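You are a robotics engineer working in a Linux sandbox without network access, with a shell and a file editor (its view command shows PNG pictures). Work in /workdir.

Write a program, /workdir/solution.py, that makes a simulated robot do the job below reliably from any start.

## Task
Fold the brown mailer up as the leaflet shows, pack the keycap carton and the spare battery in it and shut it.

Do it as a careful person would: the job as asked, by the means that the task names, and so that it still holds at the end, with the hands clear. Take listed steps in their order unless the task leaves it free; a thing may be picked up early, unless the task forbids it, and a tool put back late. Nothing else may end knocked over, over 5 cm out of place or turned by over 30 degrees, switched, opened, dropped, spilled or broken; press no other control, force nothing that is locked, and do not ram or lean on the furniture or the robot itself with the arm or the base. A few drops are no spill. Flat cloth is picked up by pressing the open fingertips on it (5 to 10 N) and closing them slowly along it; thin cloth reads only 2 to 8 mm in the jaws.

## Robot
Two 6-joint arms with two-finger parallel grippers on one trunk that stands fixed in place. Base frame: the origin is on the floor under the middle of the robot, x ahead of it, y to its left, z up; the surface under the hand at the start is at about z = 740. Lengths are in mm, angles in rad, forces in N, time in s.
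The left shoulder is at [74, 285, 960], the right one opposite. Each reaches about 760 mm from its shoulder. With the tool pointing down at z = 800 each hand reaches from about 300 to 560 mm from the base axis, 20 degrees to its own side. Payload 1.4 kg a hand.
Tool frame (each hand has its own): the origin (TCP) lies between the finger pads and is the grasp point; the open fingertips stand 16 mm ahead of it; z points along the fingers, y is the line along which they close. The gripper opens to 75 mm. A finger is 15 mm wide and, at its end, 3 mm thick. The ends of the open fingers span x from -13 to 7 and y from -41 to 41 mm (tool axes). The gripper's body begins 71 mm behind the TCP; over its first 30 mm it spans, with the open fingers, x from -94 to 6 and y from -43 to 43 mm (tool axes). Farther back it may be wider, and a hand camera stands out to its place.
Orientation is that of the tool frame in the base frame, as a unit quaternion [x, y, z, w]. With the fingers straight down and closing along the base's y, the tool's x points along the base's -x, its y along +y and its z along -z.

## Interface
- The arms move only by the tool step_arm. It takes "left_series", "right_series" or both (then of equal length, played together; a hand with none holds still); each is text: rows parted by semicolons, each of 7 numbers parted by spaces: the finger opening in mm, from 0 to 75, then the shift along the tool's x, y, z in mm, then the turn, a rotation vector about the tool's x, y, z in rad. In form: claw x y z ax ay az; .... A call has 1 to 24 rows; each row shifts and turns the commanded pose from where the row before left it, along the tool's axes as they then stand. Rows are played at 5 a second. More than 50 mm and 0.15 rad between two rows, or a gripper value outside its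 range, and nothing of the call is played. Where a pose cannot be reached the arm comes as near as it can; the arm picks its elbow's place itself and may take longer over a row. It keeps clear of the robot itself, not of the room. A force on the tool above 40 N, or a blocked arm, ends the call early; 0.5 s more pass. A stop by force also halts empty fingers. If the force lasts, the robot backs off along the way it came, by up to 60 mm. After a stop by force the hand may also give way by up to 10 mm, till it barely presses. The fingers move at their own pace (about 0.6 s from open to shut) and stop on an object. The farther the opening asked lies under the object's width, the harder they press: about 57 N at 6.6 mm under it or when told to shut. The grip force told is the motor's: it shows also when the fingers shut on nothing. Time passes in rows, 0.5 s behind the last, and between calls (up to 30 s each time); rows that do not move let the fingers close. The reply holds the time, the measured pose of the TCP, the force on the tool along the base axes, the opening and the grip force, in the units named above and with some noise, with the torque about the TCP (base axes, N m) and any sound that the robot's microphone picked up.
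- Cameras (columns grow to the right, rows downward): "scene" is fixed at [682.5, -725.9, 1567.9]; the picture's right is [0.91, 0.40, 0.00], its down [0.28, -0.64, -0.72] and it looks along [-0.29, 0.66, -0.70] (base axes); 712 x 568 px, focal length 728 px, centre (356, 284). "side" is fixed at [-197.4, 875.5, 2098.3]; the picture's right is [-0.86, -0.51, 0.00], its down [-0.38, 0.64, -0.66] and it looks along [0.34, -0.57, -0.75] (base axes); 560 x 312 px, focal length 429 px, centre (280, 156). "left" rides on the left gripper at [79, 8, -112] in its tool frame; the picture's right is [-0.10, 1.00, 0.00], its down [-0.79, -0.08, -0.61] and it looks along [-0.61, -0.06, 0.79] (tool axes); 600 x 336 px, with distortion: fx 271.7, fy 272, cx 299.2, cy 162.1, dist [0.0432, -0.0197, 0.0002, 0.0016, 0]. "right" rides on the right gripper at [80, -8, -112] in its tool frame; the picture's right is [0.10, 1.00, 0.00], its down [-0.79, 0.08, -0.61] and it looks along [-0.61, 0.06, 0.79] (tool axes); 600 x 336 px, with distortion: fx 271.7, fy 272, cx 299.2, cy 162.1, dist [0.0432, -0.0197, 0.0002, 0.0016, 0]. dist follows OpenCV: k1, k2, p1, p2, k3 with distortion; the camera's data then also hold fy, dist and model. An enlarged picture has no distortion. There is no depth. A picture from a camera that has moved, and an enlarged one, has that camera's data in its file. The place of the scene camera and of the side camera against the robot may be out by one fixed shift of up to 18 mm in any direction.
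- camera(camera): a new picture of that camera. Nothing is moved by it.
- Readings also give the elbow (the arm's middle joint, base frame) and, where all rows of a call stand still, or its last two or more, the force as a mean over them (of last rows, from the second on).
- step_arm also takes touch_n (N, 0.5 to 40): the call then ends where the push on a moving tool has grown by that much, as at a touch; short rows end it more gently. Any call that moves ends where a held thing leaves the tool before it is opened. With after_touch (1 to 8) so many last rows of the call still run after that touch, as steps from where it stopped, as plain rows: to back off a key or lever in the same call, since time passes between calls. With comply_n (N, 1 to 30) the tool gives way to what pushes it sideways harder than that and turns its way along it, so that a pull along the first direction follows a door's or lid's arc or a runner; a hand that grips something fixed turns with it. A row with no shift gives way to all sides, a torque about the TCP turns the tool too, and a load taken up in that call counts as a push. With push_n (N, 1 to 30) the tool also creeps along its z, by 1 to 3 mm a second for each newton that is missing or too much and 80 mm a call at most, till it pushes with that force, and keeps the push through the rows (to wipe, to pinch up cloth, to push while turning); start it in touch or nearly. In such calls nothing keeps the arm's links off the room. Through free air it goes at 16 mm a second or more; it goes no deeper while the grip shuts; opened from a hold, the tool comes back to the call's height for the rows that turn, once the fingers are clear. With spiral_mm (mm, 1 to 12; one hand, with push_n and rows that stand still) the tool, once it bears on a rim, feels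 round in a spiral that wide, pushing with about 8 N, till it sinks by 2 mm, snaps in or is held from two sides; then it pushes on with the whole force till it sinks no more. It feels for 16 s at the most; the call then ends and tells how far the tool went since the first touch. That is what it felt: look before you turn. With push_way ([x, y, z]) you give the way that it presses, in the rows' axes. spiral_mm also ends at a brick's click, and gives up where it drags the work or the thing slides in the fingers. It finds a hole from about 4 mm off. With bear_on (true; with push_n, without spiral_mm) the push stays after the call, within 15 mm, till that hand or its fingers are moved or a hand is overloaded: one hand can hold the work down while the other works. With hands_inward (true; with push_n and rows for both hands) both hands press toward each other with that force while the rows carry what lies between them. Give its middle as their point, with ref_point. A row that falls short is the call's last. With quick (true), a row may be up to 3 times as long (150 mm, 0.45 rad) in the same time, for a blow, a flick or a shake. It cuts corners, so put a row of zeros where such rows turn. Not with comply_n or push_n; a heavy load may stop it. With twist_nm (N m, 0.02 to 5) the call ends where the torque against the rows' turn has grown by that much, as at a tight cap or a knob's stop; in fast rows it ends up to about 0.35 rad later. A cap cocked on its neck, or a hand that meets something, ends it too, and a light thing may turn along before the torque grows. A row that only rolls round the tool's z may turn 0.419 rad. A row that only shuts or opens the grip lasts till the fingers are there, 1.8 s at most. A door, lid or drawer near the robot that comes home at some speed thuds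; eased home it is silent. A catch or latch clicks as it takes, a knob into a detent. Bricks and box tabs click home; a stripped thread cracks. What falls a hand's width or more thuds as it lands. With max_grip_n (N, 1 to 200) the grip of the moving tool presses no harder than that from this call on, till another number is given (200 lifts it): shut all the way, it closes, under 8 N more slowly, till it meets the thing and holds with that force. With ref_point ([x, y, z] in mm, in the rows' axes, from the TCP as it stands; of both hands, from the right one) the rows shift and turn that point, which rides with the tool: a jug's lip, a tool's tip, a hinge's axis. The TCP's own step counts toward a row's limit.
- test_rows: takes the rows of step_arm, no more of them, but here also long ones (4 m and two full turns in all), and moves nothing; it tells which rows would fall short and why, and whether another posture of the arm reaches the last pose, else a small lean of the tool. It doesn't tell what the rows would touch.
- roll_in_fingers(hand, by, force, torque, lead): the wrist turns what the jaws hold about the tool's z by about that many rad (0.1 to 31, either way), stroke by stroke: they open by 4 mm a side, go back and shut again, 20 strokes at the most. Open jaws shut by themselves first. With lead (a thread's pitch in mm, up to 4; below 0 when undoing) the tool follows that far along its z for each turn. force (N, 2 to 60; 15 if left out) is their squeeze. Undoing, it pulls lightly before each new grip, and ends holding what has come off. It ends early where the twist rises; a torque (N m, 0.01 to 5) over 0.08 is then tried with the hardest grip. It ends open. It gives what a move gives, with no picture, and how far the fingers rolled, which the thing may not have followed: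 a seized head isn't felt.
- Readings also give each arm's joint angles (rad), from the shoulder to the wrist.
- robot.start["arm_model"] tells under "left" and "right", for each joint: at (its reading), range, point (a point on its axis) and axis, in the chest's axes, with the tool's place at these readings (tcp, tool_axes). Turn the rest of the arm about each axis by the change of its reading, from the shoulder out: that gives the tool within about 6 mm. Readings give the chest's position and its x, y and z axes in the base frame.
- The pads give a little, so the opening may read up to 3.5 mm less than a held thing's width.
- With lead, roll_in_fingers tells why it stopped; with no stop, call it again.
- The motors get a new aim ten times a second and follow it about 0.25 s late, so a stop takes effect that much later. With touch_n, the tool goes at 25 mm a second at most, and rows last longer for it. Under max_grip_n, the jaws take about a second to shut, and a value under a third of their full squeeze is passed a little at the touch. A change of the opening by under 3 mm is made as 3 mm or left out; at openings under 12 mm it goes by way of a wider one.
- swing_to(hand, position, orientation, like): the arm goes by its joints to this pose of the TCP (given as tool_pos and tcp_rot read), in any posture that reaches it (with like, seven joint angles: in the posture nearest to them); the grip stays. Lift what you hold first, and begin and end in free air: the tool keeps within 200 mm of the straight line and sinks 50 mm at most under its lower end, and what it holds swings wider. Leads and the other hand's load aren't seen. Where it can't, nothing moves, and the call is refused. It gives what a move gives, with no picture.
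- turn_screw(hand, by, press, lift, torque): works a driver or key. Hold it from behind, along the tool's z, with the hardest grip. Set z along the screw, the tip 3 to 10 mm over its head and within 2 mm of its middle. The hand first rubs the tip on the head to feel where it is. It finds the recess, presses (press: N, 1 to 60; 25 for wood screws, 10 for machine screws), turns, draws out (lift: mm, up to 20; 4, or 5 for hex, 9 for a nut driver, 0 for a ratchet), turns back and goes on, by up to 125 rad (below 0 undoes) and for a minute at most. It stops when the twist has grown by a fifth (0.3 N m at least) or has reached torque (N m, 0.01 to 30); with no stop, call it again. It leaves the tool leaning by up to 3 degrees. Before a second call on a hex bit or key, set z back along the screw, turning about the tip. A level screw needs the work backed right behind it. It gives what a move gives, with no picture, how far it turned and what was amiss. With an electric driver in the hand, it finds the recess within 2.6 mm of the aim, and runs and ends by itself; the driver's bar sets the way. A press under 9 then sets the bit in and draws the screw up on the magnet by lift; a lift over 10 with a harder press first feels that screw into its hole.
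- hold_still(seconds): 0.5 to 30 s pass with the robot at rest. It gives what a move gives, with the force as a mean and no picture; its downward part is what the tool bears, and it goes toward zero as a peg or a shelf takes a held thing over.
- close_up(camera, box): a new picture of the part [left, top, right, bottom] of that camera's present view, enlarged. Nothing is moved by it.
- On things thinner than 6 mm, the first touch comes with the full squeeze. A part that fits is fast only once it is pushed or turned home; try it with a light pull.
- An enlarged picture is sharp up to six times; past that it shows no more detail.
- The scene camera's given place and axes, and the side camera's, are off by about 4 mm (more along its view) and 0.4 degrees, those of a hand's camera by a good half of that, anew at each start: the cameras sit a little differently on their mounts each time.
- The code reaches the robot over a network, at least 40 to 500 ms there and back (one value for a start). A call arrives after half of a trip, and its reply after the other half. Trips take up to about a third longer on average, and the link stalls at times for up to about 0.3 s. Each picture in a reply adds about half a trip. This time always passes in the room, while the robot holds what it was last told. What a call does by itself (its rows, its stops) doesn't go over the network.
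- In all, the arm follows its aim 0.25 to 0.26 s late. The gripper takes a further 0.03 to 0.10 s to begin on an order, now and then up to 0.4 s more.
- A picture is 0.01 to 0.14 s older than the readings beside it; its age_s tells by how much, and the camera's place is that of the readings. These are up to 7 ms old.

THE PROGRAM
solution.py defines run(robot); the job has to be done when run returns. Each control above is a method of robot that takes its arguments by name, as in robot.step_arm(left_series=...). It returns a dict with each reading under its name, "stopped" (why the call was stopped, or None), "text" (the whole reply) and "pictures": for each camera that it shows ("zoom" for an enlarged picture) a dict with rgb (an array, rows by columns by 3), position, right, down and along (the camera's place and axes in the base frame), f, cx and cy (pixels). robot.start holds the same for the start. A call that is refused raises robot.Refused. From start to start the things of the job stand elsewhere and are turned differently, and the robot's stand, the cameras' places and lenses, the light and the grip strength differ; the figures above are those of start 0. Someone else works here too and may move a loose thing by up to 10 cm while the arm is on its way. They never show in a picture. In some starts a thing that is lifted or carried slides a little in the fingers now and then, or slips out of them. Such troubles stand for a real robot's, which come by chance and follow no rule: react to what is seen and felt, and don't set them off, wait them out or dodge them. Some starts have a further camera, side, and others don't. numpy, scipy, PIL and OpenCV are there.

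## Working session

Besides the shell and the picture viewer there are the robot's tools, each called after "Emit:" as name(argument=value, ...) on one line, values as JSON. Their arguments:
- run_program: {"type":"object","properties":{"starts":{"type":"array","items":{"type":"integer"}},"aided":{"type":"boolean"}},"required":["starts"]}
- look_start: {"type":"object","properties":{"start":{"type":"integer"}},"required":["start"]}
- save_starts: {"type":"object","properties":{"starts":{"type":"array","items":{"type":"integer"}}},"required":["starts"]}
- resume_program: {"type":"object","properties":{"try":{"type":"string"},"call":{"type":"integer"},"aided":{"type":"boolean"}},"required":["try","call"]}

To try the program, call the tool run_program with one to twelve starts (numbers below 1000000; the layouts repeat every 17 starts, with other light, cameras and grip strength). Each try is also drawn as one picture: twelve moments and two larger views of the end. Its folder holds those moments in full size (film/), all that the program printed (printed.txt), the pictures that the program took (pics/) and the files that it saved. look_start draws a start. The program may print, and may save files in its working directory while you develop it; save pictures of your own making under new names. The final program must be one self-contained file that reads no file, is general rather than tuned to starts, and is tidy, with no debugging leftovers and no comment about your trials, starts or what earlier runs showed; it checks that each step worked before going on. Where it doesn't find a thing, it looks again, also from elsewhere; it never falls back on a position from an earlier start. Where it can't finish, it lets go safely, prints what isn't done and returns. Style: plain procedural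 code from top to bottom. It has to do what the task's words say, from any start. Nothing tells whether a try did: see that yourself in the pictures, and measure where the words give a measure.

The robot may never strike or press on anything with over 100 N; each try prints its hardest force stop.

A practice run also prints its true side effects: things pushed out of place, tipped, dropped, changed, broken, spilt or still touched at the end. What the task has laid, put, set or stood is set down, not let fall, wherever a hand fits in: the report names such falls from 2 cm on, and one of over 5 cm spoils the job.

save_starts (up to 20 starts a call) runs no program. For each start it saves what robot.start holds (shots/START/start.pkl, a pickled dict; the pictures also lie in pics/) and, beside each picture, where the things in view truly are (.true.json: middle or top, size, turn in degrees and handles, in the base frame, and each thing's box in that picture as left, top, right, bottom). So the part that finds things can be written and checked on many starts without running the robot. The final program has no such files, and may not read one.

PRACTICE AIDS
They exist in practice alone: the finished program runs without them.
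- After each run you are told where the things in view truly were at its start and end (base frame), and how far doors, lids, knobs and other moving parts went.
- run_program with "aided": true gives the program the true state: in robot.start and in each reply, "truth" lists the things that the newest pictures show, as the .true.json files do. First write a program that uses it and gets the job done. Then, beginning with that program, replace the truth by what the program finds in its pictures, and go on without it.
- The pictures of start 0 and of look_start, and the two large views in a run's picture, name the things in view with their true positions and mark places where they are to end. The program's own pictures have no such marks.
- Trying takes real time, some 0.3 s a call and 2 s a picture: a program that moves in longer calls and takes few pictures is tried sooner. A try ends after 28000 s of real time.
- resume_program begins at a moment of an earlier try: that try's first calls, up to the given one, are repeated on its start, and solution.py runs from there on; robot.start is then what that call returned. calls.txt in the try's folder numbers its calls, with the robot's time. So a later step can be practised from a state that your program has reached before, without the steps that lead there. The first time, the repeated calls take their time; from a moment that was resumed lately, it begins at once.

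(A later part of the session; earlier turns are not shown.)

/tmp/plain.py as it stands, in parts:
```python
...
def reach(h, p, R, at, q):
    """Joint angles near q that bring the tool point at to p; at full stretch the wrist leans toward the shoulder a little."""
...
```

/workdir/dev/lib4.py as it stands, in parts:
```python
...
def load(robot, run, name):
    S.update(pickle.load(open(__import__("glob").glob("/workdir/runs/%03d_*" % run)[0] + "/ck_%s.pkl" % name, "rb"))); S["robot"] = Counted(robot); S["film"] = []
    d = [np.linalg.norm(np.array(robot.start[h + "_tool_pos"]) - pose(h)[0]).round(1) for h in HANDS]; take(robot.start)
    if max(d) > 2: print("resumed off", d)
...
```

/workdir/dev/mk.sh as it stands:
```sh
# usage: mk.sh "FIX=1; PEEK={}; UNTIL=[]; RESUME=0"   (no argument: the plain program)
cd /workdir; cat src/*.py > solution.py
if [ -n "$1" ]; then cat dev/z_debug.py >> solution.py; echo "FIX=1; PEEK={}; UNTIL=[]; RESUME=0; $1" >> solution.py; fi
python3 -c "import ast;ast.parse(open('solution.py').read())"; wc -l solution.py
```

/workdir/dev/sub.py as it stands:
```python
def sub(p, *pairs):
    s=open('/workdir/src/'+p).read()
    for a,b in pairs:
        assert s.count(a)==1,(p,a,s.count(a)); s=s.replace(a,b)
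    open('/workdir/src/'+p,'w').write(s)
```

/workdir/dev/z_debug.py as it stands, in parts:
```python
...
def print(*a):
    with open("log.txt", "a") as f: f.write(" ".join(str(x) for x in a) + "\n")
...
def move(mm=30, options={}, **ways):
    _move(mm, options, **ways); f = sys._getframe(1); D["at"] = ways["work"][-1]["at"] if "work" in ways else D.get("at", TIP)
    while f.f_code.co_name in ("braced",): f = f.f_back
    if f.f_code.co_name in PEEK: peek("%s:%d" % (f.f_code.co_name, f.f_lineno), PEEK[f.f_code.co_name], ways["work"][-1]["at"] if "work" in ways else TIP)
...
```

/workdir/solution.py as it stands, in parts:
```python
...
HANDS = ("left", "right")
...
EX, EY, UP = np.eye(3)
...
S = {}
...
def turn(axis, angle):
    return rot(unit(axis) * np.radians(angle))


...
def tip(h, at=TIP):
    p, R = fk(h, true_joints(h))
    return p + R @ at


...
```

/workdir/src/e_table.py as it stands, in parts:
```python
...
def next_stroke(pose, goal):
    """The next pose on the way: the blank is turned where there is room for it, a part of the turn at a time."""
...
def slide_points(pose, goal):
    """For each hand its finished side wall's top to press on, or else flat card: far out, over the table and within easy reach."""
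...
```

```bash
cd /workdir && cat src/a_base.py src/e_table.py
```

```text
"""Fold the brown mailer, pack the keycap carton and the spare battery in it and shut it.

Lengths are in mm, forces in N and angles in degrees, except joint angles (rad). The mailer's frame has its origin
under the middle of its floor, X along the floor's long side and Y toward the lid. Work is described for the right
end of the mailer and mirrored for the left end: the "work" hand is the one at that end, the other one is "hold".
"""
from contextlib import suppress

import cv2
import numpy as np
from scipy.spatial import cKDTree
from scipy.spatial.transform import Rotation

HANDS = ("left", "right")
TABLE = 740.0
EX, EY, UP = np.eye(3)
ZERO = np.zeros(3)
TIP = np.array([0.0, 0.0, 16.0])
JOINTS = [0, 1, 3, 4, 5, 6]
STIFFNESS = np.array([80.0, 80.0, 80.0, 10.0, 10.0, 10.0])
FRICTION_LAG = np.radians([0.3, 0.67, 0.6, 0.4, 0.43, 0.36])
GEAR_PLAY = np.radians([0.15, 0.1, 0.1, 0.4, 0.2, 0.07])
GEAR_FLEX = np.radians([0.05, 0.05, 0.12, 0.3, 0.4, 0.3])
AS_DRAWN = np.zeros(6)

S = {}


class Trouble(Exception):
    """A step did not go as planned."""


# ---------------------------------------------------------------- geometry

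def unit(v):
    return np.asarray(v, float) / np.linalg.norm(v)


def cos_sin(angle):
    return np.cos(np.radians(angle)), np.sin(np.radians(angle))


def heading(angle):
    return np.array([*cos_sin(angle), 0.0])


def wrap(angle, period=360):
    return (angle + period / 2) % period - period / 2


def cross(a, b):
    a, b = np.asarray(a, float), np.asarray(b, float)
    return a[..., [1, 2, 0]] * b[..., [2, 0, 1]] - a[..., [2, 0, 1]] * b[..., [1, 2, 0]]


def rot(vector):
    return cv2.Rodrigues(np.asarray(vector, float))[0]


def turn(axis, angle):
    return rot(unit(axis) * np.radians(angle))


def rotvec(R):
    return Rotation.from_matrix(R).as_rotvec()


def frame(z, x):
    z = unit(z)
    x = unit(x - z * np.dot(x, z))
    return np.column_stack([x, cross(z, x), z])


def tilt(R, toward, angle):
    return turn(cross(UP, toward), angle) @ R


def ori(roll, lean_x=0, lean_y=0):
    """The tool pointing down with its camera toward the heading roll, then its wrist leant toward +X and +Y."""
    R = frame(-UP, heading(roll))
    lean = np.tan(np.radians([lean_x, lean_y, 0]))
    return tilt(R, lean, np.degrees(np.arctan(np.linalg.norm(lean)))) if lean.any() else R


def fingertip(R, toward, off):
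    """In tool axes, the point beside the tip's middle on the side that faces toward."""
    return TIP + [0, np.sign(R[:, 1] @ toward) * off, 0]


# ---------------------------------------------------------------- arms

def load_arm(start, h):
    model, chest = start["arm_model"][h], np.array(start["chest position"])
    u, _, v = np.linalg.svd(np.array(model["tool_axes"]).T)
    limits = np.array(model["range"])[JOINTS]
    limits[2, 0] += 0.15
    return dict(at=np.array(model["at"])[JOINTS], limits=limits, points=np.array(model["point"])[JOINTS] + chest,
                axes=[unit(model["axis"][j]) for j in JOINTS], p=np.array(model["tcp"]) + chest, R=u @ v)


def chain(h, q, foot=None):
    """The tool's pose, and a point on and the direction of each joint's axis; foot shifts and turns the whole arm."""
    arm, foot = S["arm"][h], S["x"][SLOT[h]:SLOT[h] + 6] if foot is None else foot
    R, points, axes = rot(np.radians(foot[3:])), [], []
    t = foot[:3] + arm["points"][0] - R @ arm["points"][0]
    for point, axis, angle in zip(arm["points"], arm["axes"], q - arm["at"]):
        points.append(R @ point + t)
        axes.append(R @ axis)
        Q = rot(axis * angle)
        R, t = R @ Q, t + R @ (point - Q @ point)
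    return R @ arm["p"] + t, R @ arm["R"], np.array(points), np.array(axes)


def fk(h, q, foot=None):
    return chain(h, q, foot)[:2]


def ik(h, p, R, q, rounds=40, foot=None):
    limits = S["arm"][h]["limits"]
    for _ in range(rounds):
        now_p, now_R, points, axes = chain(h, q, foot)
        miss = np.r_[p - now_p, 200 * rotvec(R @ now_R.T)]
        if np.linalg.norm(miss) < 0.02:
            break
        J = np.vstack([cross(axes, now_p - points).T, 200 * axes.T])
        for _ in range(3):
            step = np.linalg.solve(J.T @ J + 20 * np.eye(6), J.T @ miss)
            at_limit = (q <= limits[:, 0]) & (step < 0) | (q >= limits[:, 1]) & (step > 0)
            if not at_limit.any():
                break
            J[:, at_limit] = 0
        q = np.clip(q + step * min(1, 0.5 / max(np.abs(step).max(), 1e-9)), limits[:, 0], limits[:, 1])
    return q, np.linalg.norm(miss)


def levers(h, q, at):
    """Joint torque (N m) for each newton at the tool point at."""
    p, R, points, axes = chain(h, q)
    return cross(axes, (p + R @ at - points) / 1000)


def call(control, **arguments):
    reply = getattr(S["robot"], control)(**arguments)
    S["read"].update(reply)
    S["clicks"] += str(reply.get("heard") or "").count("click")
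    return reply


def read_pose(h):
    return np.array(S["read"][h + "_tool_pos"]), Rotation.from_quat(S["read"][h + "_tcp_rot"]).as_matrix()


def read_joints(h):
    return ik(h, *read_pose(h), np.array(S["read"][h + "_joint angles"])[JOINTS], foot=AS_DRAWN)[0]


def offsets(h):
    return np.radians(S["x"][SLOT[h] + 6:SLOT[h] + 12])


def sag(h, q):
    """How far the links give way behind their motors, under their weight and the hand's push."""
    _, R, points, axes = chain(h, q)
    middles = [(points[1] + points[2]) / 2, (points[2] + points[3]) / 2, points[3], points[4], points[5] + 30 * R[:, 2]]
    torque = -levers(h, q, TIP) @ S["push"][h]
    for last, (middle, newtons) in enumerate(zip(middles, (12, 10, 4, 4, 7)), 2):
        torque[:last] -= (cross(axes, middle - points) @ UP)[:last] * newtons / 1000
    return GEAR_FLEX * torque + GEAR_PLAY * np.tanh(torque / 0.06 - S["slide"][h] * [3, 0, 0, 0, 0, 3])


def true_joints(h):
    q = read_joints(h)
    return q + offsets(h) + sag(h, q)


def gap(role):
    return S["read"][hand(role) + "_grip_width"]


def resync(h):
    S["slide"][h], S["trim"][h], S["push"][h] = np.zeros(6), np.zeros(6), ZERO
    S["q"][h] = S["aim"][h] = true_joints(h)
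    S["sent"][h], S["command"][h] = read_joints(h), read_pose(h)


def hand(role):
    return role if role in HANDS else HANDS[(S["side"] > 0) == (role == "work")]


def work_axes():
    return S["frame"][1] * [S["side"], 1, 1]


def use_frame(pose=None):
    """Waypoints are given from now on in this frame; without one, in the mailer's as it was last seen."""
    pose = S["x"][BOX:BOX + 3] if pose is None else pose
    S["frame"] = np.array([pose[0], pose[1], TABLE]), turn(UP, pose[2])


def spot(p, R, grip=None, at=TIP, push=ZERO, **pace):
    """A waypoint in the base frame: the tool point at is at p and pushes on what it touches with the force push."""
    return dict(p=np.array(p, float), R=R, grip=grip, at=np.array(at, float), push=np.array(push, float), **pace)


def way(p, R, grip=None, at=TIP, push=ZERO, **pace):
    """The same in the mailer's frame, mirrored while the left end is worked on."""
    B, mirror = work_axes(), np.array([1, S["side"], 1])
    return spot(S["frame"][0] + B @ p, B @ R * mirror, grip, at * mirror, B @ push, **pace)


def tip(h, at=TIP):
    p, R = fk(h, true_joints(h))
    return p + R @ at


def where(role, at=TIP):
    return work_axes().T @ (tip(hand(role), at) - S["frame"][0])


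def joints_for(h, p, R, at, q):
    """Joint angles near q that bring the tool point at to p; at full stretch the wrist leans toward the shoulder a little."""
    for lean in range(0, 13, 2):
        leant = tilt(R, (S["arm"][h]["points"][0] - p) * [1, 1, 0], lean)
        found, miss = ik(h, p - leant @ at, leant, q)
        if miss < 6:
            return found
    raise Trouble("the %s arm cannot reach" % h)


def straight(h, ways, mm):
    """Joint angles, push and grip for each row of straight lines through the waypoints."""
    track, q, push, grip = [], S["q"][h], S["push"][h], S["grip"][h]
    for w in ways:
        new_grip = grip if w["grip"] is None else w["grip"]
        at = w["at"] + EY * np.sign(w["at"][1]) * (grip - new_grip) / 2 * w.get("on_pad", False)
        p, R = fk(h, q)
        p, swing = p + R @ at, rotvec(w["R"] @ R.T)
        rows = w.get("rows") or int(np.ceil(max(
            np.linalg.norm(w["p"] - p) / w.get("mm", mm) - 0.05, np.linalg.norm(swing) / 0.11,
            np.linalg.norm(w["push"] - push) / 4, abs(new_grip - grip) / 25, 1)))
        for t in np.arange(1, rows + 1) / rows:
            row_at, row_push = at + (w["at"] - at) * t, push + (w["push"] - push) * t
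            q = joints_for(h, p + (w["p"] - p) * t, rot(swing * t) @ R, row_at, q)
            track.append((q, levers(h, q, row_at) @ row_push / STIFFNESS + S["trim"][h], grip + (new_grip - grip) * t, row_push))
        push, grip = w["push"], new_grip
    return track


def send(poses, **options):
    """Plays rows of (position, axes, grip); tells why they stopped, if they did."""
    for first in range(0, len(next(iter(poses.values()))), 24):
        series = {}
        for h, rows in poses.items():
            text = []
            for p, R, grip in rows[first:first + 24]:
                old_p, old_R = S["command"][h]
                text.append("%.1f %.3f %.3f %.3f %.5f %.5f %.5f" % (grip, *old_R.T @ (p - old_p), *rotvec(old_R.T @ R)))
                S["command"][h], S["grip"][h] = (p, R), grip
            series[h + "_series"] = ";".join(text)
        try:
            reply = call("step_arm", **series, **options)
        except S["robot"].Refused as refusal:
            return str(refusal)
        if reply["stopped"] or "out of reach" in reply["text"]:
            return reply["stopped"] or "out of reach"
    return None


def play(tracks, **options):
    """Commands the joints beyond their goals by what friction and the wanted push will take away."""
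    count, poses = max(map(len, tracks.values())), {h: [] for h in tracks}
    idle = {h: [(S["q"][h], S["aim"][h] - S["q"][h], S["grip"][h], S["push"][h])] for h in HANDS}
    rows = [{h: track[min(k, len(track) - 1)] for h, track in {**idle, **tracks}.items()} for k in range(count)]
    for row in rows:
        legs = {}
        for h in tracks:
            (q, give, grip, push), limits = row[h], S["arm"][h]["limits"]
            S["slide"][h] = np.clip(S["slide"][h] + (q + give - S["aim"][h]) / 0.002, -1, 1)
            S["q"][h], S["aim"][h], S["push"][h] = q, q + give, push
            motors = q + give + FRICTION_LAG * S["slide"][h] - offsets(h) - sag(h, q)
            S["sent"][h] = np.clip(motors, limits[:, 0] + 0.01, limits[:, 1] - 0.01)
            (p0, R0), (p1, R1) = (poses[h][-1] if poses[h] else S["command"][h])[:2], fk(h, S["sent"][h], AS_DRAWN)
            legs[h] = p0, R0, p1 - p0, rotvec(R1 @ R0.T), grip
        parts = int(np.ceil(max(max(np.linalg.norm(leg[2]) / 48, np.linalg.norm(leg[3]) / 0.145, 1) for leg in legs.values())))
        for h, (p0, R0, shift, swing, grip) in legs.items():
            poses[h] += [(p0 + shift * t, rot(swing * t) @ R0, grip) for t in np.arange(1, parts + 1) / parts]
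    stop = send(poses, **options)
    if stop:
        S["adrift"] = True
        for h in HANDS:
            resync(h)
        count = np.argmin([sum(np.linalg.norm(row[h][0] - S["q"][h]) for h in HANDS) for row in rows])
    S["trail"] += rows[:count]
    if stop and "held thing" in stop and not S["carrying"]:
        play({h: [row[h] for row in rows[count:]] for h in HANDS}, **options)
    elif stop:
        raise Trouble(stop)


def back_out():
    """Both hands go back along the way they came since their last rest, without pushing."""
    rows = [{h: (S["q"][h], None, S["grip"][h]) for h in HANDS}]
    for row in S["trail"][::-1]:
        if any(abs(row[h][0] - rows[-1][h][0]).max() > 0.02 or abs(row[h][2] - rows[-1][h][2]) > 5 for h in HANDS):
            rows.append(row)
    play({h: [(row[h][0], np.zeros(6), row[h][2], ZERO) for row in rows] for h in HANDS})


def move(mm=30, options={}, **ways):
    """Straight lines through the waypoints given for each hand."""
    play({hand(role): straight(hand(role), path, mm) for role, path in ways.items()}, **options)


def trim(h, gain=0.7):
    """From now on the joints are commanded farther by a part of what they have fallen short."""
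    S["trim"][h] = S["trim"][h] + gain * (S["q"][h] - true_joints(h))


def settle(h, w):
    """To a waypoint in free air, making up for what the soft joints fall short; gives that extra."""
    for _ in range(3):
        p, R = fk(h, S["q"][h])
        extra = np.clip(p + R @ TIP - tip(h), -12, 12)
        move(10, **{h: [dict(w, p=w["p"] + extra)]})
        if np.linalg.norm(w["p"] - tip(h)) < 1.5:
            break
    return extra


def lift_off():
    """Each hand sets down what it still holds, opens a little and rises, as far as it will go."""
    for h in HANDS:
        S["trim"][h], R = np.zeros(6), fk(h, S["q"][h])[1]
        if S["grip"][h] == 0 and gap(h) > 30:
            with suppress(Trouble):
                move(8, **{h: [spot([*tip(h)[:2], TABLE + 5], R)]})
        p = tip(h)
        with suppress(Trouble):
            move(15, **{h: [spot(p, R, min(75, gap(h) + 8), rows=3), spot([*p[:2], max(p[2], TABLE + 140)], R)]})


def anchor():
    """A stop leaves the commanded poses slightly unknown; this sets them anew."""
    for h in HANDS * S["adrift"]:
        p, R = S["command"][h]
        with suppress(S["robot"].Refused):
            call("swing_to", hand=h, position=p.tolist(), orientation=Rotation.from_matrix(R).as_quat().tolist(),
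                 like=S["read"][h + "_joint angles"])
    S["adrift"] = False


def posture(h, w):
    """Joint angles for a waypoint, with the elbow up, and by how much they miss it."""
    arm = S["arm"][h]
    out = w["p"] - arm["points"][0]
    guess = np.array([np.arctan2(out[1], out[0]) * arm["axes"][0][2], 0.8, 1.5, 0.7, 1.57, 0])
    return ik(h, w["p"] - w["R"] @ w["at"], w["R"], guess, 100)


def arc(h, w, bulge=ZERO):
    """Rows to a waypoint that turn the joints evenly, but without sinking on the way; bulge bends the way aside."""
    q, miss = posture(h, w)
    if miss > 6:
        raise Trouble("the %s arm cannot reach" % h)
    poses = [fk(h, between) for between in np.linspace(S["q"][h], q, 9)]
    length = max(max(np.linalg.norm(a[0] - b[0]) / 40, np.linalg.norm(rotvec(a[1].T @ b[1])) / 0.125) for a, b in zip(poses, poses[1:]))
    track, grip = [], S["grip"][h] if w["grip"] is None else w["grip"]
    for t in np.linspace(0, 1, int(8 * length + np.linalg.norm(bulge) / 12) + 2)[1:]:
        between = S["q"][h] + (q - S["q"][h]) * t
        p, R = fk(h, between)
        p[2] = max(p[2], poses[0][0][2] * (1 - t) + poses[-1][0][2] * t)
        track.append((ik(h, p + bulge * min(1, 4 * t, 4 - 4 * t), R, between)[0], np.zeros(6), grip, ZERO))
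    return track


def swing(**goals):
    play({hand(role): arc(hand(role), w) for role, w in goals.items()})


def wait(seconds):
    call("hold_still", seconds=seconds)


# ---------------------------------------------------------------- the table, and sliding the mailer on it

MIDDLE = np.array([0.0, 55.0, 0.0])
OUTLINE = np.c_[RIM[::4, 1:3], 0 * RIM[::4, 0]]


def map_table(views):
    """Notes for each place how far it is from the table's end, and from what stands on its far side."""
    grid, wood, seen = table_grid(0, 5), 0, 0
    for view in views:
        tint, ok = top_view(view, view["tint"], grid)
        wood, seen = wood + ok * (tint > 0.75 * np.median(view["tint"][(view["tint"] > 0.3) & ~view["dark"]])), seen + ok
    _, patch, stats, _ = cv2.connectedComponentsWithStats(((wood <= seen / 2) | (wood < 2)).astype(np.uint8))
    free = (patch == 0) | (stats[patch, cv2.CC_STAT_AREA] < 600)
    for name, mask in (("support", free), ("room", free | (grid[..., 0] < 560))):
        S[name] = 5 * cv2.distanceTransform(mask.astype(np.uint8), cv2.DIST_L2, 5)


def margin(name, points):
    cells = np.clip(np.round((points[..., :2] + [0, 750]) / 5).astype(int), 0, np.array(S[name].shape) - 1)
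    return S[name][cells[..., 0], cells[..., 1]]


def work_place(wanted, borne):
    """How far from the wanted pose, and at which pose, the table bears these points of the mailer."""
    poses = pose_grid(np.array(wanted, float), np.arange(-100, 101, 5), np.arange(-15, 16, 5))
    lacking = np.maximum(15 - margin("support", carry_all(np.c_[borne, np.zeros(len(borne))], ZERO, poses)), 0).sum(1)
    cost = np.linalg.norm((poses - wanted) * [3, 1, 8], axis=1) + 20 * lacking
    return cost.min(), poses[cost.argmin()]


def next_stroke(pose, goal):
    """The next pose on the way: the blank is turned where there is room for it, a part of the turn at a time."""
    here, there = carry(MIDDLE, ZERO, pose), carry(MIDDLE, ZERO, goal)
    left = wrap(goal[2] - pose[2])
    if abs(left) > 20:
        places = table_grid(-TABLE, 10).reshape(-1, 3)
        lacking = 3 * np.maximum(250 - margin("room", places), 0) + 10 * np.maximum(150 - margin("support", places), 0)
        there = places[(np.linalg.norm(places - there, axis=1) + lacking).argmin()]
        left *= (np.linalg.norm(there - here) < 50) / np.ceil(abs(left) / 40)
    middle = here + (there - here) / np.ceil(np.linalg.norm(there - here) / 160 + 1e-6)
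    return np.r_[(middle - turn(UP, pose[2] + left) @ MIDDLE)[:2], pose[2] + left]


def swept_places(pose, goals):
    """Where the blank's outline passes on its way through the goals."""
    poses = [pose]
    for goal in goals:
        for _ in range(8):
            poses += list(np.linspace(poses[-1], next_stroke(poses[-1], goal), 5))
    return carry_all(OUTLINE, ZERO, np.array(poses)).reshape(-1, 3)


def slide_points(pose, goal):
    """For each hand its finished side wall's top to press on, or else flat card: far out, over the table and within easy reach."""
    flat = cv2.erode(FACES[(CARRIED * abs(S["x"][BOX + 3:])).max(1) < 8].max(0), np.ones((35, 35)))
    rows, columns = np.nonzero(flat[::5, ::5])
    points = np.c_[5 * columns - 230, 5 * rows - 130, np.full(len(rows), TABLE + 2)]
    path, chosen = carry_all(points, ZERO, np.linspace(pose, goal, 5)), {}
    for h, out in zip(HANDS, (1, -1)):
        far = np.maximum(np.linalg.norm(path[..., :2] - S["arm"][h]["points"][0, :2], axis=2) - 420, 0)
        awkward = far + np.maximum(260 - path[..., 0], 0) + 4 * np.maximum(20 - margin("support", path), 0)
        chosen[h] = points[(out * path[..., 1] - 3 * awkward).min(0).argmax()]
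        if h + " inner" in S["locked"]:
            chosen[h] = np.array([-85 * out, -10, TABLE + 64])
    return chosen


def slide_stroke(goal):
    """Both hands slide the card to the goal, the one with the longer way pressing harder; then they make up for their lag."""
    pose, R = S["x"][BOX:BOX + 3].copy(), {"left": ori(90, 0, 20), "right": ori(-90, 0, -20)}
    steps = np.linspace(pose, goal, int(np.linalg.norm((goal - pose) * [1, 1, 3]) / 6) + 4)
    paths = {h: carry_all(point[None], ZERO, steps)[:, 0] for h, point in slide_points(pose, goal).items()}
    swing(**{h: spot(paths[h][0] + 60 * UP, R[h], 0) for h in HANDS})
    move(**{h: [spot(path[0] + 10 * UP, R[h]), spot(path[0], R[h], mm=5), spot(path[0], R[h], push=-4 * UP, rows=2)]
            for h, path in paths.items()})
    lengths, ways, press = {h: np.linalg.norm(path[-1] - path[0]) for h, path in paths.items()}, {}, {}
    for h in HANDS:
        path = paths[h] = paths[h] + tip(h) - paths[h][0]
        press[h] = 6 + 7 * lengths[h] / max(lengths.values())
        ways[h] = [spot(path[0], R[h], push=-press[h] * UP, rows=3)]
        for i, (a, b) in enumerate(zip(path, path[1:]), 1):
            drag = 0.42 * (b - a) / (np.linalg.norm(b - a) + 0.1)
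            ways[h].append(spot(b, R[h], push=press[h] * (drag - UP), rows=3 if i == 1 else 1))
    for _ in range(4):
        move(**ways)
        lags = {h: (paths[h][-1] - tip(h)) * [1, 1, 0] for h in HANDS}
        if max(map(np.linalg.norm, lags.values())) < 4:
            break
        ways = {h: [dict(ways[h][-1], p=ways[h][-1]["p"] + np.clip(lags[h], -15, 15), rows=3)] for h in HANDS}
    move(**{h: [spot(tip(h), R[h], push=-press[h] * UP, rows=3), spot(tip(h), R[h]), spot(tip(h) + 60 * UP, R[h])] for h in HANDS})


def slide_mailer(goal, slack=1):
    """Brings the mailer to its work place, and back there when it has strayed, unless a raised flap or wing is in the way."""
    slack, S["place"] = slack * (1.9 if S["locked"] else 1), goal
    for _ in range(16):
        pose = S["x"][BOX:BOX + 3]
        raised = any(angle(h + part) > 20 and h + part not in S["locked"] for h in HANDS for part in (" outer", " wing"))
        if raised or np.linalg.norm(pose[:2] - goal[:2]) < 8 * slack and abs(wrap(pose[2] - goal[2])) < 2.5 * slack:
            break
        aim = next_stroke(pose, goal)
        use_frame([*aim[:2], -90] if abs(wrap(aim[2] + 90)) > 15 else aim)
        try:
            slide_stroke(aim)
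            S["x"][BOX:BOX + 3] = aim
            rest()
        except Trouble as trouble:
            print("sliding the mailer: %s" % trouble)
            come_away()
        suspect({name: (angle(name) - 18, angle(name) + 9) for name in ("front", "back", "lid") if abs(angle(name)) > 8})
        find_mailer()
    use_frame()
    if not raised and np.linalg.norm(wrap(S["x"][BOX:BOX + 3] - goal, np.array([2000, 2000, 360])) * [1, 1, 2]) > 45:
        raise Trouble("could not slide the mailer within reach")
```

```bash
cd /workdir && cat dev/z_debug.py | head -120; grep -h -B3 -A3 STOPAT runs/107_start10[3-6]/log.txt runs/107_start111/log.txt | cut -c1-260 | head -70
```

```text
# ================================================================ practice only
import pickle, time, glob, sys, traceback
np.set_printoptions(precision=1, suppress=True, linewidth=220)
D = dict(calls=0, truth={}, looks=[], skip=None, off=None, last={})
TN = {"front wall": "front", "back wall": "back", "lid": "lid", "tuck flap": "tuck"}
for _w in ("left ", "right "): TN.update({_w + a: _w + b for a, b in (("front ear", "front ear"), ("back ear", "back ear"), ("lid wing", "wing"), ("outer wall", "outer"), ("wall top", "top"), ("inner wall", "inner"))})
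SH = lambda n: n.replace("left ", "L").replace("right ", "R").replace("front ear", "fe").replace("back ear", "be")
def print(*a):
    with open("log.txt", "a") as f: f.write(" ".join(str(x) for x in a) + "\n")
_call = call
def call(control, **k):
    r = _call(control, **k); D["calls"] += 1
    if control in ("step_arm", "hold_still", "swing_to"):
        for l in r.get("text", "").split("\n"):
            if not l.startswith(("played all", "t:", "left_", "right_", "chest", "left joints", "right joints", "truth", "taken", "stops so far")): print("   #%d" % D["calls"], l[:200])
    if r.get("stopped") and "force" in r["stopped"]:
        print("   STOPAT", [f.name + ":%d" % f.lineno for f in traceback.extract_stack()[:-1] if f.name not in ("move", "play", "send", "g", "run", "achieve", "<module>", "swing")][-3:], *[(h[0], np.array(r[h + "_contact_force"]).round(), where(h).round(), r[h + "_grip_width"]) for h in HANDS])
    if r.get("pictures"):
        for t in r.get("truth", []): D["truth"][t["name"]] = dict(t, n=D["calls"])
        D["pic"] = next(iter(r["pictures"].values()))
    return r
def true_state(since):
    T = {n: t for n, t in D["truth"].items() if t["n"] > since}; b = T.get("brown mailer")
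    return None if not b else np.array([*b["centre"][:2], b["yaw"]]), {TN[n[13:]]: t["now"] for n, t in T.items() if "now" in t}, b["tilt"] if b else 0
_photograph = photograph
def photograph(camera):
    v = _photograph(camera); D["shot"].append({k: v[k] for k in ("camera", "rgb", "f", "centre", "lens", "p", "R", "doubt", "q") if k in v}); return v
D["shot"] = []
def pushing(role):
    """The force that the fingertips put on what they touch, from how far the soft joints give way."""
    h = hand(role)
    q = read_joints(h)
    give = (S["sent"][h] - FRICTION_LAG * S["slide"][h] - q) / FRICTION_LAG
    J = levers(h, q, TIP) / (STIFFNESS * FRICTION_LAG)[:, None]
    return work_axes().T @ np.linalg.lstsq(J, give, rcond=None)[0]
def where_from(): return "%s:%d" % (sys._getframe(2).f_code.co_name, sys._getframe(2).f_lineno)
def keep(rec):
    D["looks"].append(1); rec.update(shots=D["shot"], t=S["read"]["t"], call=D["calls"], side=S["side"], truth={n: t for n, t in D["truth"].items()}, off=D["off"])
    with open("looks.pkl", "ab") as f: pickle.dump(rec, f)
_look, _glance, _measure = look, glance, measure
def measure(views, ranges): D["views"] = views; _measure(views, ranges)
def look(): return logged_look(None)
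def glance(ranges, camera="work"): logged_look(ranges, camera)
def where_from(n=2): return "%s:%d" % (sys._getframe(n).f_code.co_name, sys._getframe(n).f_lineno)
def logged_look(given, camera=None):
    if D["skip"]: return
    tag = where_from(4) if sys._getframe(2).f_code.co_name == "find_mailer" else where_from(3)
    n0, x0, t0 = D["calls"], S["x"].copy(), time.process_time(); D["shot"] = []; ranges = given or dict(S["ranges"])
    _glance(given, camera) if given else _look(); views = D["views"]; pose, A, tl = true_state(n0); x = S["x"]; s = ""
    keep(dict(kind="look", locked=set(S["locked"]), tag=tag, x0=x0, x=x.copy(), doubt=S["doubt"], ranges={named(n): r for n, r in ranges.items()}, pose=pose, angles=A))
    if pose is not None:
        e = x[BOX:BOX + 3] - pose - D["off"]; e[2] = wrap(e[2]); s = "box %s moved %s err %s%s" % (x[BOX:BOX + 3].round().astype(int), (x - x0)[BOX:BOX + 3].round().astype(int), e, " TILT %.0f" % tl if tl > .6 else "")
        if FIX and np.linalg.norm(e * [1, 1, 2]) > 8:
            x[BOX:BOX + 3] -= e; s += " FIXBOX"
            if len(views) > 1: use_frame(x[BOX:BOX + 3])
    sh = share(views)
    for n, a in A.items():
        e = x[CREASE[n]] - a
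        if abs(e) > 3 or abs(a - D.setdefault("last", {}).get(n, 0)) > 2 or n in map(named, ranges): s += " %s=%.0f%s" % (SH(n), a, "(%+.0f)" % e if abs(e) > 1.5 else ""); D["last"][n] = a
        if FIX and abs(e) > 8: x[CREASE[n]] = a; s += "!"
    print(" look%d #%d t%.0f %s sh%.2f %.1fs" % (len(D["looks"]) - 1, D["calls"], S["read"]["t"], tag, sh, time.process_time() - t0), s, state_text(D.get("at", TIP)) if given else "")
    return views
def peek(tag, cameras=("work",), at=TIP):
    """a picture and the true state, with no effect on the estimate"""
    n0 = D["calls"]; D["shot"] = []
    for c in cameras: photograph(c)
    pose, A, tl = true_state(n0); keep(dict(kind="peek", tag=tag, x0=S["x"].copy(), x=S["x"].copy(), doubt=S["doubt"], ranges={}, pose=pose, angles=A)); s = ""
    if pose is not None:
        e = pose + D["off"] - np.r_[S["frame"][0][:2], np.degrees(np.arctan2(S["frame"][1][1, 0], S["frame"][1][0, 0]))]; s = "box %s %+.0f%s" % ((work_axes()[:2, :2].T @ e[:2]).round().astype(int), wrap(e[2]), " TILT %.0f" % tl if tl > .6 else "")
    for n, a in A.items():
        if abs(a - D.setdefault("last", {}).get(n, 0)) > 1.5: s += " %s=%.0f" % (SH(n), a); D["last"][n] = a
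    print("  peek%d #%d %s" % (len(D["looks"]) - 1, D["calls"], tag), s, state_text(at))
def state_text(at):
    I = lambda v: " ".join("%.0f" % x for x in v); h = hand("work")
    return "F %s / %s " % tuple(I(work_axes().T @ S["read"][hand(r) + "_contact_force"]) for r in ("hold", "work")) + "| H %s (%s) W %s (%s) g%.0f lag %s" % (I(where("hold")), I(pushing("hold")), I(where("work", at)), " ".join("%.1f" % x for x in pushing("work")), gap("work"), I(work_axes().T @ (tip(h, at) - (lambda p, R: p + R @ at)(*fk(h, S["q"][h])))))
_move = move
def move(mm=30, options={}, **ways):
    _move(mm, options, **ways); f = sys._getframe(1); D["at"] = ways["work"][-1]["at"] if "work" in ways else D.get("at", TIP)
    while f.f_code.co_name in ("braced",): f = f.f_back
    if f.f_code.co_name in PEEK: peek("%s:%d" % (f.f_code.co_name, f.f_lineno), PEEK[f.f_code.co_name], ways["work"][-1]["at"] if "work" in ways else TIP)
_anchor = anchor
def anchor():
    lag = lambda: " ".join(str((tip(h) - (lambda p, R: p + R @ TIP)(*fk(h, S["q"][h]))).round()) for h in HANDS)
    if S["adrift"]: a = lag(); _anchor(); print("   anchored", a, "->", lag())
    elif max(np.linalg.norm(tip(h) - (lambda p, R: p + R @ TIP)(*fk(h, S["q"][h]))) for h in HANDS) > 4.5: print("   lag", lag())
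_fit_item = fit_item
def fit_item(views, name, place, base=0):
    D["shot"] = D["shot"][-len(views):]
    r = _fit_item(views, name, place, base); t = D["truth"].get({"battery": "spare battery", "carton": "keycap carton"}[name])
    if sys._getframe(1).f_code.co_name != "find_item":
        keep(dict(kind="item", tag=name, x=S["x"].copy(), x0=S["x"].copy(), place=place, base=base, result=r, pose=None, angles={})); D["shot"] = []
        if t: print("  item%d #%d %s" % (len(D["looks"]) - 1, D["calls"], where_from()), name, r[0], "clar %.2f" % r[1], "err", np.r_[r[0][:2] - t["centre"][:2] - D["off"][:2], wrap(r[0][2] - t["yaw"] - D["off"][2], 180)], "z %.0f tilt %.0f" % (t["centre"][2] - TABLE, t.get("tilt", 0)), "stale" if t["n"] < D["calls"] - 2 else "")
    return r
_rest = rest
def rest():
    if not D["skip"]: _rest()
def late():
    for h in HANDS: S["grip"][h] = gap(h); resync(h)
    if globals().get("BLIND"): S["adrift"] = True; come_away(); return find_mailer()
    S["adrift"] = True; n = D["calls"]; [photograph(c) for c in ("left", "right", "scene")]; pose, A, _ = true_state(n); S["x"][BOX:BOX + 3] = pose + D["off"]; expect(A); use_frame(); rest(); look()
def staged(f):
    def g(*a, **k):
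        if f.__name__ == "slide_mailer" and sys._getframe(1).f_code.co_name in ("achieve", "pack"): return f(*a)
        key = (f.__name__ + " " + " ".join(x for x in a[:1] if isinstance(x, str)) + (" %d" % (17 if a[0] is S.get("places", [0])[0] else 6) if f.__name__ == "slide_mailer" else " " + a[1].__name__ if f.__name__ == "handle" else "") + (" " + "LR"[S["side"] > 0] if f.__name__ == "achieve" else "")).strip()
        if D["skip"] and D["skip"] != key: return
        if D["skip"]: D["skip"] = None; S.update({k: v for k, v in D.pop("state").items() if k not in ("places", "place", "first side", "swept")}); S["place"] = None if f.__name__ == "slide_mailer" else S["places"][not any(w in key for w in ("front wall", "back wall"))]; S["read"].update(S["robot"].start); D.pop("late", 0) and late()
        if any(s in key for s in UNTIL): raise Trouble("stopping before " + key)
        print("== %s #%d t%.0f" % (key, D["calls"], S["read"]["t"]))
        pickle.dump((key, {k: v for k, v in S.items() if k != "robot"}, {k: D[k] for k in ("calls", "off", "truth")}), open("ck_%d.pkl" % D["calls"], "wb"))
        r = f(*a, **k)
        if f.__name__ == "survey":
            pose = true_state(-1)[0]; D["off"] = S["x"][BOX:BOX + 3] - pose; D["off"][2] = wrap(D["off"][2]); print(" box", S["x"][BOX:BOX + 3], "off", D["off"], "joints", S["x"][6:12], S["x"][24:30], "items", S["battery"], S["carton"])
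        return r
    return g
survey, handle, slide_mailer, achieve = map(staged, (survey, handle, slide_mailer, achieve))
_begin = begin
def begin(robot):
    if "arm_model" in robot.start and robot.start["t"] < .1: return _begin(robot)
 look5 #72 t116 slide_mailer:1010 sh0.61 0.5s box [ 339  -24 -129] moved [-7  4 -3] err [ 0.3  1.3 -0.2] 
 look6 #84 t134 slide_mailer:1010 sh0.58 2.4s box [ 378  -55 -111] moved [ 42   0 -16] err [ 1.1  0.2 -0.1] 
   #87 stopped in row 8 (left hand): the force on the tool passed its limit at 40 N (the readings are from after the stop); the commanded pose is now the measured one
   STOPAT ['fold_front_and_back:1779', 'slide_mailer:1003', 'slide_stroke:984'] ('l', array([-1.,  0.,  2.]), array([-198.,   61.,   10.]), 0.0) ('r', array([0., 0., 1.]), array([191.,  16.,   6.]), 0.0)
sliding the mailer: stopped in row 8 (left hand): the force on the tool passed its limit at 40 N (the readings are from after the stop); the commanded pose is now the measured one
   anchored [-3.  1. -3.] [-2. -3. -2.] -> [ 0. -0. -2.] [ 0. -1. -1.]
 look7 #97 t153 slide_mailer:1010 sh0.60 0.5s box [ 374  -56 -109] moved [-4 -1  2] err [ 1.1  0.3 -0.3] 
--
 look4 #63 t109 slide_mailer:1010 sh0.73 0.6s box [ 367  -12 -135] moved [20 14 -7] err [-0.2  0.6  0.3] 
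 look5 #73 t126 slide_mailer:1010 sh0.69 0.6s box [ 336  -33 -116] moved [-4  4 -1] err [-0.8 -0.   0.2] 
   #76 stopped in row 15 (left hand): the force on the tool passed its limit at 40 N (the readings are from after the stop); the commanded pose is now the measured one
   STOPAT ['fold_front_and_back:1779', 'slide_mailer:1003', 'slide_stroke:984'] ('l', array([1., 0., 2.]), array([-208.,  -10.,    5.]), 0.0) ('r', array([2., 0., 0.]), array([180., -21.,   6.]), 0.0)
sliding the mailer: stopped in row 15 (left hand): the force on the tool passed its limit at 40 N (the readings are from after the stop); the commanded pose is now the measured one
   anchored [-2. -1. -4.] [-1.  0. -4.] -> [-0. -1. -2.] [ 2.  1. -1.]
 look6 #86 t147 slide_mailer:1010 sh0.71 0.6s box [ 331  -40 -108] moved [-5 -7  8] err [ 0.3 -0.4  0.5] 
--
   lag [ 2. -0.  1.] [3. 3. 2.]
 look2 #51 t80 slide_mailer:1010 sh0.74 0.6s box [ 337  -27 -122] moved [-7  4  0] err [-1.6  0.5 -0.1] 
   #54 stopped in row 20 (left hand): the force on the tool passed its limit at 40 N (the readings are from after the stop); the commanded pose is now the measured one
   STOPAT ['fold_front_and_back:1779', 'slide_mailer:1003', 'slide_stroke:984'] ('l', array([0., 0., 2.]), array([-197.,  -20.,    5.]), 0.0) ('r', array([2., 1., 0.]), array([177., -14.,   8.]), 0.0)
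sliding the mailer: stopped in row 20 (left hand): the force on the tool passed its limit at 40 N (the readings are from after the stop); the commanded pose is now the measured one
   anchored [-3. -1. -4.] [-3. -2. -5.] -> [ 2. -3. -3.] [ 3.  2. -1.]
 look3 #64 t102 slide_mailer:1010 sh0.71 2.6s box [ 330  -41 -106] moved [ -7 -14  16] err [-0.2  1.1 -0.1] 
--
 look0 #30 t47 make_room:1774 sh0.61 0.6s box [359 -55 -68] moved [0 0 0] err [ 0.  -0.2 -0. ] 
== slide_mailer  17 #30 t47
   #33 stopped in row 15 (right hand): the force on the tool passed its limit at 40 N (the readings are from after the stop); the commanded pose is now the measured one
   STOPAT ['fold_front_and_back:1779', 'slide_mailer:1003', 'slide_stroke:984'] ('l', array([ 4., -2.,  0.]), array([-194.,  -22.,    6.]), 0.0) ('r', array([-1., -0.,  2.]), array([196.,  26.,   6.]), 0.0)
sliding the mailer: stopped in row 15 (right hand): the force on the tool passed its limit at 40 N (the readings are from after the stop); the commanded pose is now the measured one
   anchored [-3. -1. -2.] [-4.  2. -2.] -> [ 0. -3. -1.] [ 4.  3. -1.]
 look1 #43 t70 slide_mailer:1010 sh0.60 0.6s box [355 -56 -77] moved [-4  0 -8] err [-0.   0.4  0.8] 
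   #46 stopped in row 14 (right hand): the force on the tool passed its limit at 40 N (the readings are from after the stop); the commanded pose is now the measured one
   STOPAT ['fold_front_and_back:1779', 'slide_mailer:1003', 'slide_stroke:984'] ('l', array([ 2., -1.,  0.]), array([-195.,  -34.,    6.]), 0.0) ('r', array([-2., -1.,  2.]), array([196.,   4.,   6.]), 0.0)
sliding the mailer: stopped in row 14 (right hand): the force on the tool passed its limit at 40 N (the readings are from after the stop); the commanded pose is now the measured one
   anchored [-1.  1. -3.] [-2.  1. -3.] -> [ 1. -1. -1.] [ 3.  2. -2.]
 look2 #56 t90 slide_mailer:1010 sh0.57 0.5s box [349 -58 -83] moved [-6 -3 -6] err [ 0.4 -0.1  0.8] 
```

```bash
cd /workdir && bash dev/mk.sh 'FIX=0; UNTIL=["front wall"]; RESUME=107' && cat >> solution.py <<'EOF'
_send = send
def send(poses, **options):
    if not any(f.name == "slide_stroke" and "move(**ways)" in (f.line or "") for f in traceback.extract_stack()) and not any(f.name == "slide_stroke" and f.lineno == DRAG for f in traceback.extract_stack()): return _send(poses, **options)
    n = len(poses["left"])
    for k in range(0, n, 3):
        r = _send({h: v[k:k + 3] for h, v in poses.items()}, **options)
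        print("    row", k + 3, "of", n, *[(h[0], np.array(S["read"][h + "_contact_force"]).round(), tip(h).round() - [0, 0, 740]) for h in HANDS])
        if r: return r
EOF
n=$(grep -n "^        move(\*\*ways)" solution.py | head -1 | cut -d: -f1); echo "DRAG=$n" >> solution.py; echo $n; sed -n 120,160p dev/z_debug.py | cut -c1-300
```

```text
1953 solution.py
984
    if "arm_model" in robot.start and robot.start["t"] < .1: return _begin(robot)
    best = []
    for path in glob.glob(globals().get("CK") or "/workdir/runs/%03d_*/ck_*.pkl" % RESUME):
        key, state, d = pickle.load(open(path, "rb"))
        best.append((abs(state["read"]["t"] - robot.start["t"]) + sum(np.linalg.norm(np.array(robot.start[h + "_tool_pos"]) - state["read"][h + "_tool_pos"]) for h in HANDS), -d["calls"], key, state, d))
    miss, _, key, state, d = min(best, key=lambda b: b[:2]); state.setdefault("locked", set()); state.setdefault("first side", 1); state.setdefault("places", ([338, -60, -95], [378, 0, -90])); state.setdefault("ranges", {}); state.setdefault("adrift", True); state.setdefault("trim", {h: np.zeros(6) 
_run = run
def run(robot):
    t0 = time.time()
    try: _run(robot)
    except Exception: print(traceback.format_exc())
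    peek("end", ("left", "right", "scene")); print("done t%.0f calls %d real %.0f" % (S["read"]["t"], D["calls"], time.time() - t0))
```

Emit:
resume_program(try="107_start111", call=30, aided=true)

```text
start 111: the program ran to its end; ended at 114 s after 49 calls; force stops 0; side effects: none; picture: runs/111_start111/film.png
truly, at the start (base frame, mm): brown mailer middle [355.0, -53.0, 741.0], turned -68.0 degrees; keycap carton middle [447.0, -461.0, 748.0], turned 133.0 degrees; brown mailer inside top [359.0, -52.0, 743.0], turned -68.0 degrees; spare battery middle [586.0, 277.0, 749.0], turned -61.0 degrees; brown mailer right front ear middle [318.0, -185.0, 741.0], turned to -0.0 degrees (shut 90.0, open 0.0); brown mailer right inner wall middle [424.0, -226.0, 741.0], turned to 0.0 degrees (shut 90.0, open 0.0); brown mailer right wall top middle [412.0, -195.0, 741.0], turned to 0.0 degrees (shut 90.0, open 0.0); brown mailer right outer wall middle [399.0, -164.0, 741.0], turned to -0.0 degrees (shut 90.0, open 0.0); brown mailer front wall middle [277.0, -84.0, 741.0], turned to 0.0 degrees (shut 90.0, open 0.0); brown mailer right back ear middle [473.0, -123.0, 741.0], turned to 0.0 degrees (shut 90.0, open 0.0); test card middle [80.0, 540.0, 850.0], turned 3.0 degrees; brown mailer back wall middle [434.0, -22.0, 741.0], turned to -0.0 degrees (shut 90.0, open 0.0); brown mailer right lid wing middle [548.0, -83.0, 741.0], turned to 0.0 degrees (shut 90.0, open 0.0); brown mailer left front ear middle [238.0, 17.0, 741.0], turned to -0.0 degrees (shut 90.0, open 0.0); brown mailer left outer wall middle [311.0, 57.0, 741.0], turned to -0.0 degrees (shut 90.0, open 0.0); brown mailer lid middle [511.0, 9.0, 741.0], turned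 to -0.0 degrees (shut 90.0, open 0.0)
truly, at the end (base frame, mm): brown mailer middle [334.0, -57.0, 742.0], turned -94.0 degrees; keycap carton middle [447.0, -461.0, 748.0], turned 133.0 degrees; brown mailer inside top [338.0, -58.0, 743.0], turned -94.0 degrees; spare battery middle [586.0, 277.0, 749.0], turned -61.0 degrees; brown mailer left outer wall middle [343.0, 61.0, 742.0], turned to 0.0 degrees (shut 90.0, open 0.0); brown mailer left wall top middle [345.0, 95.0, 742.0], turned to -0.1 degrees (shut 90.0, open 0.0); brown mailer right outer wall middle [325.0, -176.0, 742.0], turned to 0.0 degrees (shut 90.0, open 0.0); brown mailer right wall top middle [322.0, -210.0, 742.0], turned to -0.1 degrees (shut 90.0, open 0.0); brown mailer left front ear middle [259.0, 57.0, 742.0], turned to 0.0 degrees (shut 90.0, open 0.0); brown mailer left inner wall middle [348.0, 128.0, 741.0], turned to 0.1 degrees (shut 90.0, open 0.0); brown mailer right front ear middle [243.0, -160.0, 742.0], turned to 0.2 degrees (shut 90.0, open 0.0); brown mailer right inner wall middle [320.0, -243.0, 741.0], turned to 0.1 degrees (shut 90.0, open 0.0); brown mailer left back ear middle [425.0, 45.0, 742.0], turned to 0.1 degrees (shut 90.0, open 0.0); brown mailer right back ear middle [409.0, -172.0, 742.0], turned to 0.0 degrees (shut 90.0, open 0.0); brown mailer front wall middle [250.0, -51.0, 742.0], turned to 0.2 degrees (shut 90.0, open 0.0); brown mailer back wall middle [418.0, -64.0, 742.0], turned to -0.0 degrees (shut 90.0, open 0.0)
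truly, parts that move: brown mailer right front ear turns from 90 (shut) to 0 (open) degrees: -0 at the start, -0 to 0.2 on the way, 0.2 at the end; brown mailer right inner wall turns from 90 (shut) to 0 (open) degrees: 0 at the start, 0 to 0.2 on the way, 0.1 at the end; brown mailer right wall top turns from 90 (shut) to 0 (open) degrees: 0 at the start, -0.2 to 0 on the way, -0.1 at the end; brown mailer right outer wall turns from 90 (shut) to 0 (open) degrees: -0 at the start, -0 to 0.1 on the way, 0 at the end; brown mailer front wall turns from 90 (shut) to 0 (open) degrees: 0 at the start, 0 to 0.2 on the way, 0.2 at the end; brown mailer right back ear turns from 90 (shut) to 0 (open) degrees: 0 at the start, 0 to 0 on the way, 0 at the end; brown mailer back wall turns from 90 (shut) to 0 (open) degrees: -0 at the start, -0 to -0 on the way, -0 at the end; brown mailer right lid wing turns from 90 (shut) to 0 (open) degrees: 0 at the start, 0 to 0.2 on the way, 0.2 at the end
```

```bash
cd /workdir && cut -c1-200 runs/111_start111/log.txt
```

```text
resumed slide_mailer  17 30 miss 4.1
== slide_mailer  17 #30 t51
    row 3 of 21 ('l', array([ 2.,  0., 15.]), array([311., 135.,   5.])) ('r', array([-2.,  1., 18.]), array([ 413., -249.,    9.]))
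    row 6 of 21 ('l', array([-6.,  1., 14.]), array([321., 140.,   5.])) ('r', array([ 7.,  1., 12.]), array([ 399., -252.,    8.]))
    row 9 of 21 ('l', array([-7., -0., 12.]), array([326., 141.,   5.])) ('r', array([ 8.,  0., 13.]), array([ 387., -252.,    8.]))
    row 12 of 21 ('l', array([-9., -0., 15.]), array([336., 142.,   5.])) ('r', array([ 7., -2., 12.]), array([ 367., -253.,    7.]))
    row 15 of 21 ('l', array([-7., -0., 13.]), array([347., 143.,   5.])) ('r', array([ 6., -2., 12.]), array([ 337., -253.,    4.]))
    row 18 of 21 ('l', array([-9.,  2., 14.]), array([356., 142.,   5.])) ('r', array([ 9., -2.,  8.]), array([ 332., -252.,    5.]))
    row 21 of 21 ('l', array([-8.,  2., 15.]), array([369., 139.,   5.])) ('r', array([ 8., -3.,  6.]), array([ 311., -248.,    5.]))
    row 3 of 3 ('l', array([-10.,   4.,  15.]), array([385., 135.,   5.])) ('r', array([ 9., -3.,  6.]), array([ 296., -246.,    5.]))
    row 3 of 3 ('l', array([-10.,   2.,  14.]), array([395., 133.,   5.])) ('r', array([ 4.,  0., 10.]), array([ 295., -246.,    4.]))
 look0 #46 t73 slide_mailer:1010 sh0.57 2.3s box [375 -63 -83] moved [30 -8 12] err [-0.6  0.3 -0.1] 
    row 3 of 16 ('l', array([ 4., -0.,  6.]), array([364., 133.,   5.])) ('r', array([ 0., -1., 18.]), array([ 418., -256.,    9.]))
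    row 6 of 16 ('l', array([ 1., -3.,  4.]), array([366., 137.,   5.])) ('r', array([ 8., -1., 15.]), array([ 403., -256.,    8.]))
    row 9 of 16 ('l', array([-1., -1.,  3.]), array([368., 138.,   5.])) ('r', array([ 8., -1., 13.]), array([ 390., -255.,    8.]))
    row 12 of 16 ('l', array([-4.,  1.,  2.]), array([376., 133.,   6.])) ('r', array([ 7., -1., 13.]), array([ 366., -254.,    8.]))
    row 15 of 16 ('l', array([-3.,  3.,  4.]), array([375., 129.,   6.])) ('r', array([ 8., -2., 12.]), array([ 347., -254.,    8.]))
    row 18 of 16 ('l', array([-0.,  2.,  3.]), array([374., 128.,   6.])) ('r', array([ 8., -1., 12.]), array([ 338., -254.,    8.]))
    row 3 of 3 ('l', array([4., 0., 3.]), array([373., 128.,   6.])) ('r', array([ 7.,  0., 12.]), array([ 329., -254.,    7.]))
    row 3 of 3 ('l', array([ 3., -2.,  0.]), array([370., 129.,   6.])) ('r', array([ 3.,  1., 15.]), array([ 328., -255.,    7.]))
    row 3 of 3 ('l', array([ 3., -2.,  1.]), array([366., 131.,   6.])) ('r', array([ 4.,  1., 18.]), array([ 328., -255.,    7.]))
 look1 #62 t94 slide_mailer:1010 sh0.63 0.4s box [345 -62 -91] moved [ 7 -2  4] err [ 0.3 -1.  -0.1] 
    row 3 of 10 ('l', array([ 2.,  1., 12.]), array([318., 131.,   5.])) ('r', array([ 2.,  0., 18.]), array([ 380., -259.,    9.]))
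    row 6 of 10 ('l', array([-6., -1.,  8.]), array([321., 133.,   5.])) ('r', array([ 8., -2., 16.]), array([ 373., -257.,    8.]))
    row 9 of 10 ('l', array([-5., -2., 10.]), array([323., 135.,   5.])) ('r', array([ 8., -2., 13.]), array([ 363., -257.,    8.]))
    row 12 of 10 ('l', array([-4., -1., 10.]), array([323., 135.,   5.])) ('r', array([ 8., -3., 13.]), array([ 359., -257.,    8.]))
    row 3 of 3 ('l', array([-5., -2.,  9.]), array([324., 136.,   5.])) ('r', array([ 7., -1., 13.]), array([ 348., -256.,    8.]))
 look2 #74 t109 slide_mailer:1010 sh0.65 0.4s box [338 -60 -94] moved [0 0 1] err [-0.4 -0.5 -0.1] 
Stopped: stopping before achieve fold the front wall R. Not done: the front and back walls, the ears, the side walls, packing, shutting the lid.
  peek3 #79 end box [-1  0] +0 F -0 0 1 / 1 -2 -1 | H -112 -16 144 (-0 0 -0) W 112 -18 149 (0.1 0.4 -1.4) g8 lag -1 2 1
done t113 calls 79 real 76
```

```bash
cd /workdir && cp src/e_table.py /tmp/e_old.py && python3 - <<'EOF'
exec(open('dev/sub.py').read())
sub('e_table.py',
('''    """For each hand its finished side wall's top to press on, or else flat card: far out, over the table and within easy reach."""
''','''    """For each hand its finished side wall's top to press on, or else flat card: far out, in easy reach and with room to skid."""
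'''),
('''    for h, out in zip(HANDS, (1, -1)):
        far =''','''    overshoot = cKDTree(points).query((path[2] - [*pose[:2], 0]) @ turn(UP, pose[2]))[0]
    for h, out in zip(HANDS, (1, -1)):
        far ='''),
('''(out * path[..., 1] - 3 * awkward).min(0).argmax()''','''(out * path[..., 1] - 3 * awkward - 1.5 * overshoot).min(0).argmax()'''))
EOF
bash dev/mk.sh; cat > /tmp/t.py <<'EOF'
import pickle,glob,numpy as np
np.set_printoptions(precision=0,suppress=True,linewidth=200)
import solution as s
old=open('/tmp/e_old.py').read(); i=old.index('def slide_points'); j=old.index('def slide_stroke')
exec(old[i:j].replace('slide_points','old_points'), s.__dict__)
for st in (103,104,106,111,107,112):
    for p in sorted(glob.glob('runs/107_start%d/ck_*.pkl'%st),key=lambda p:int(p.split('_')[-1][:-4])):
        key,state,d=pickle.load(open(p,'rb'))
        if not key.startswith('slide'): continue
        s.S.clear(); s.S.update(state); goal=state['places'][0 if '17' in key else 1]
        pose=s.S['x'][s.BOX:s.BOX+3].copy()
        for k in range(6):
            if np.linalg.norm(pose-goal)<3: break
            aim=s.next_stroke(pose,goal)
            a,b=s.old_points(pose,aim),s.slide_points(pose,aim)
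            print(st,key[-2:],pose,aim-pose,'old',a['left'][:2],a['right'][:2],'new',b['left'][:2],b['right'][:2]); pose=aim
EOF
PYTHONPATH=. python3 /tmp/t.py
```

```text
1822 solution.pyTraceback (most recent call last):
  File "/tmp/t.py", line 3, in <module>
    import solution as s
  File "/workdir/solution.py", line 9, in <module>
    import cv2
ModuleNotFoundError: No module named 'cv2'
```

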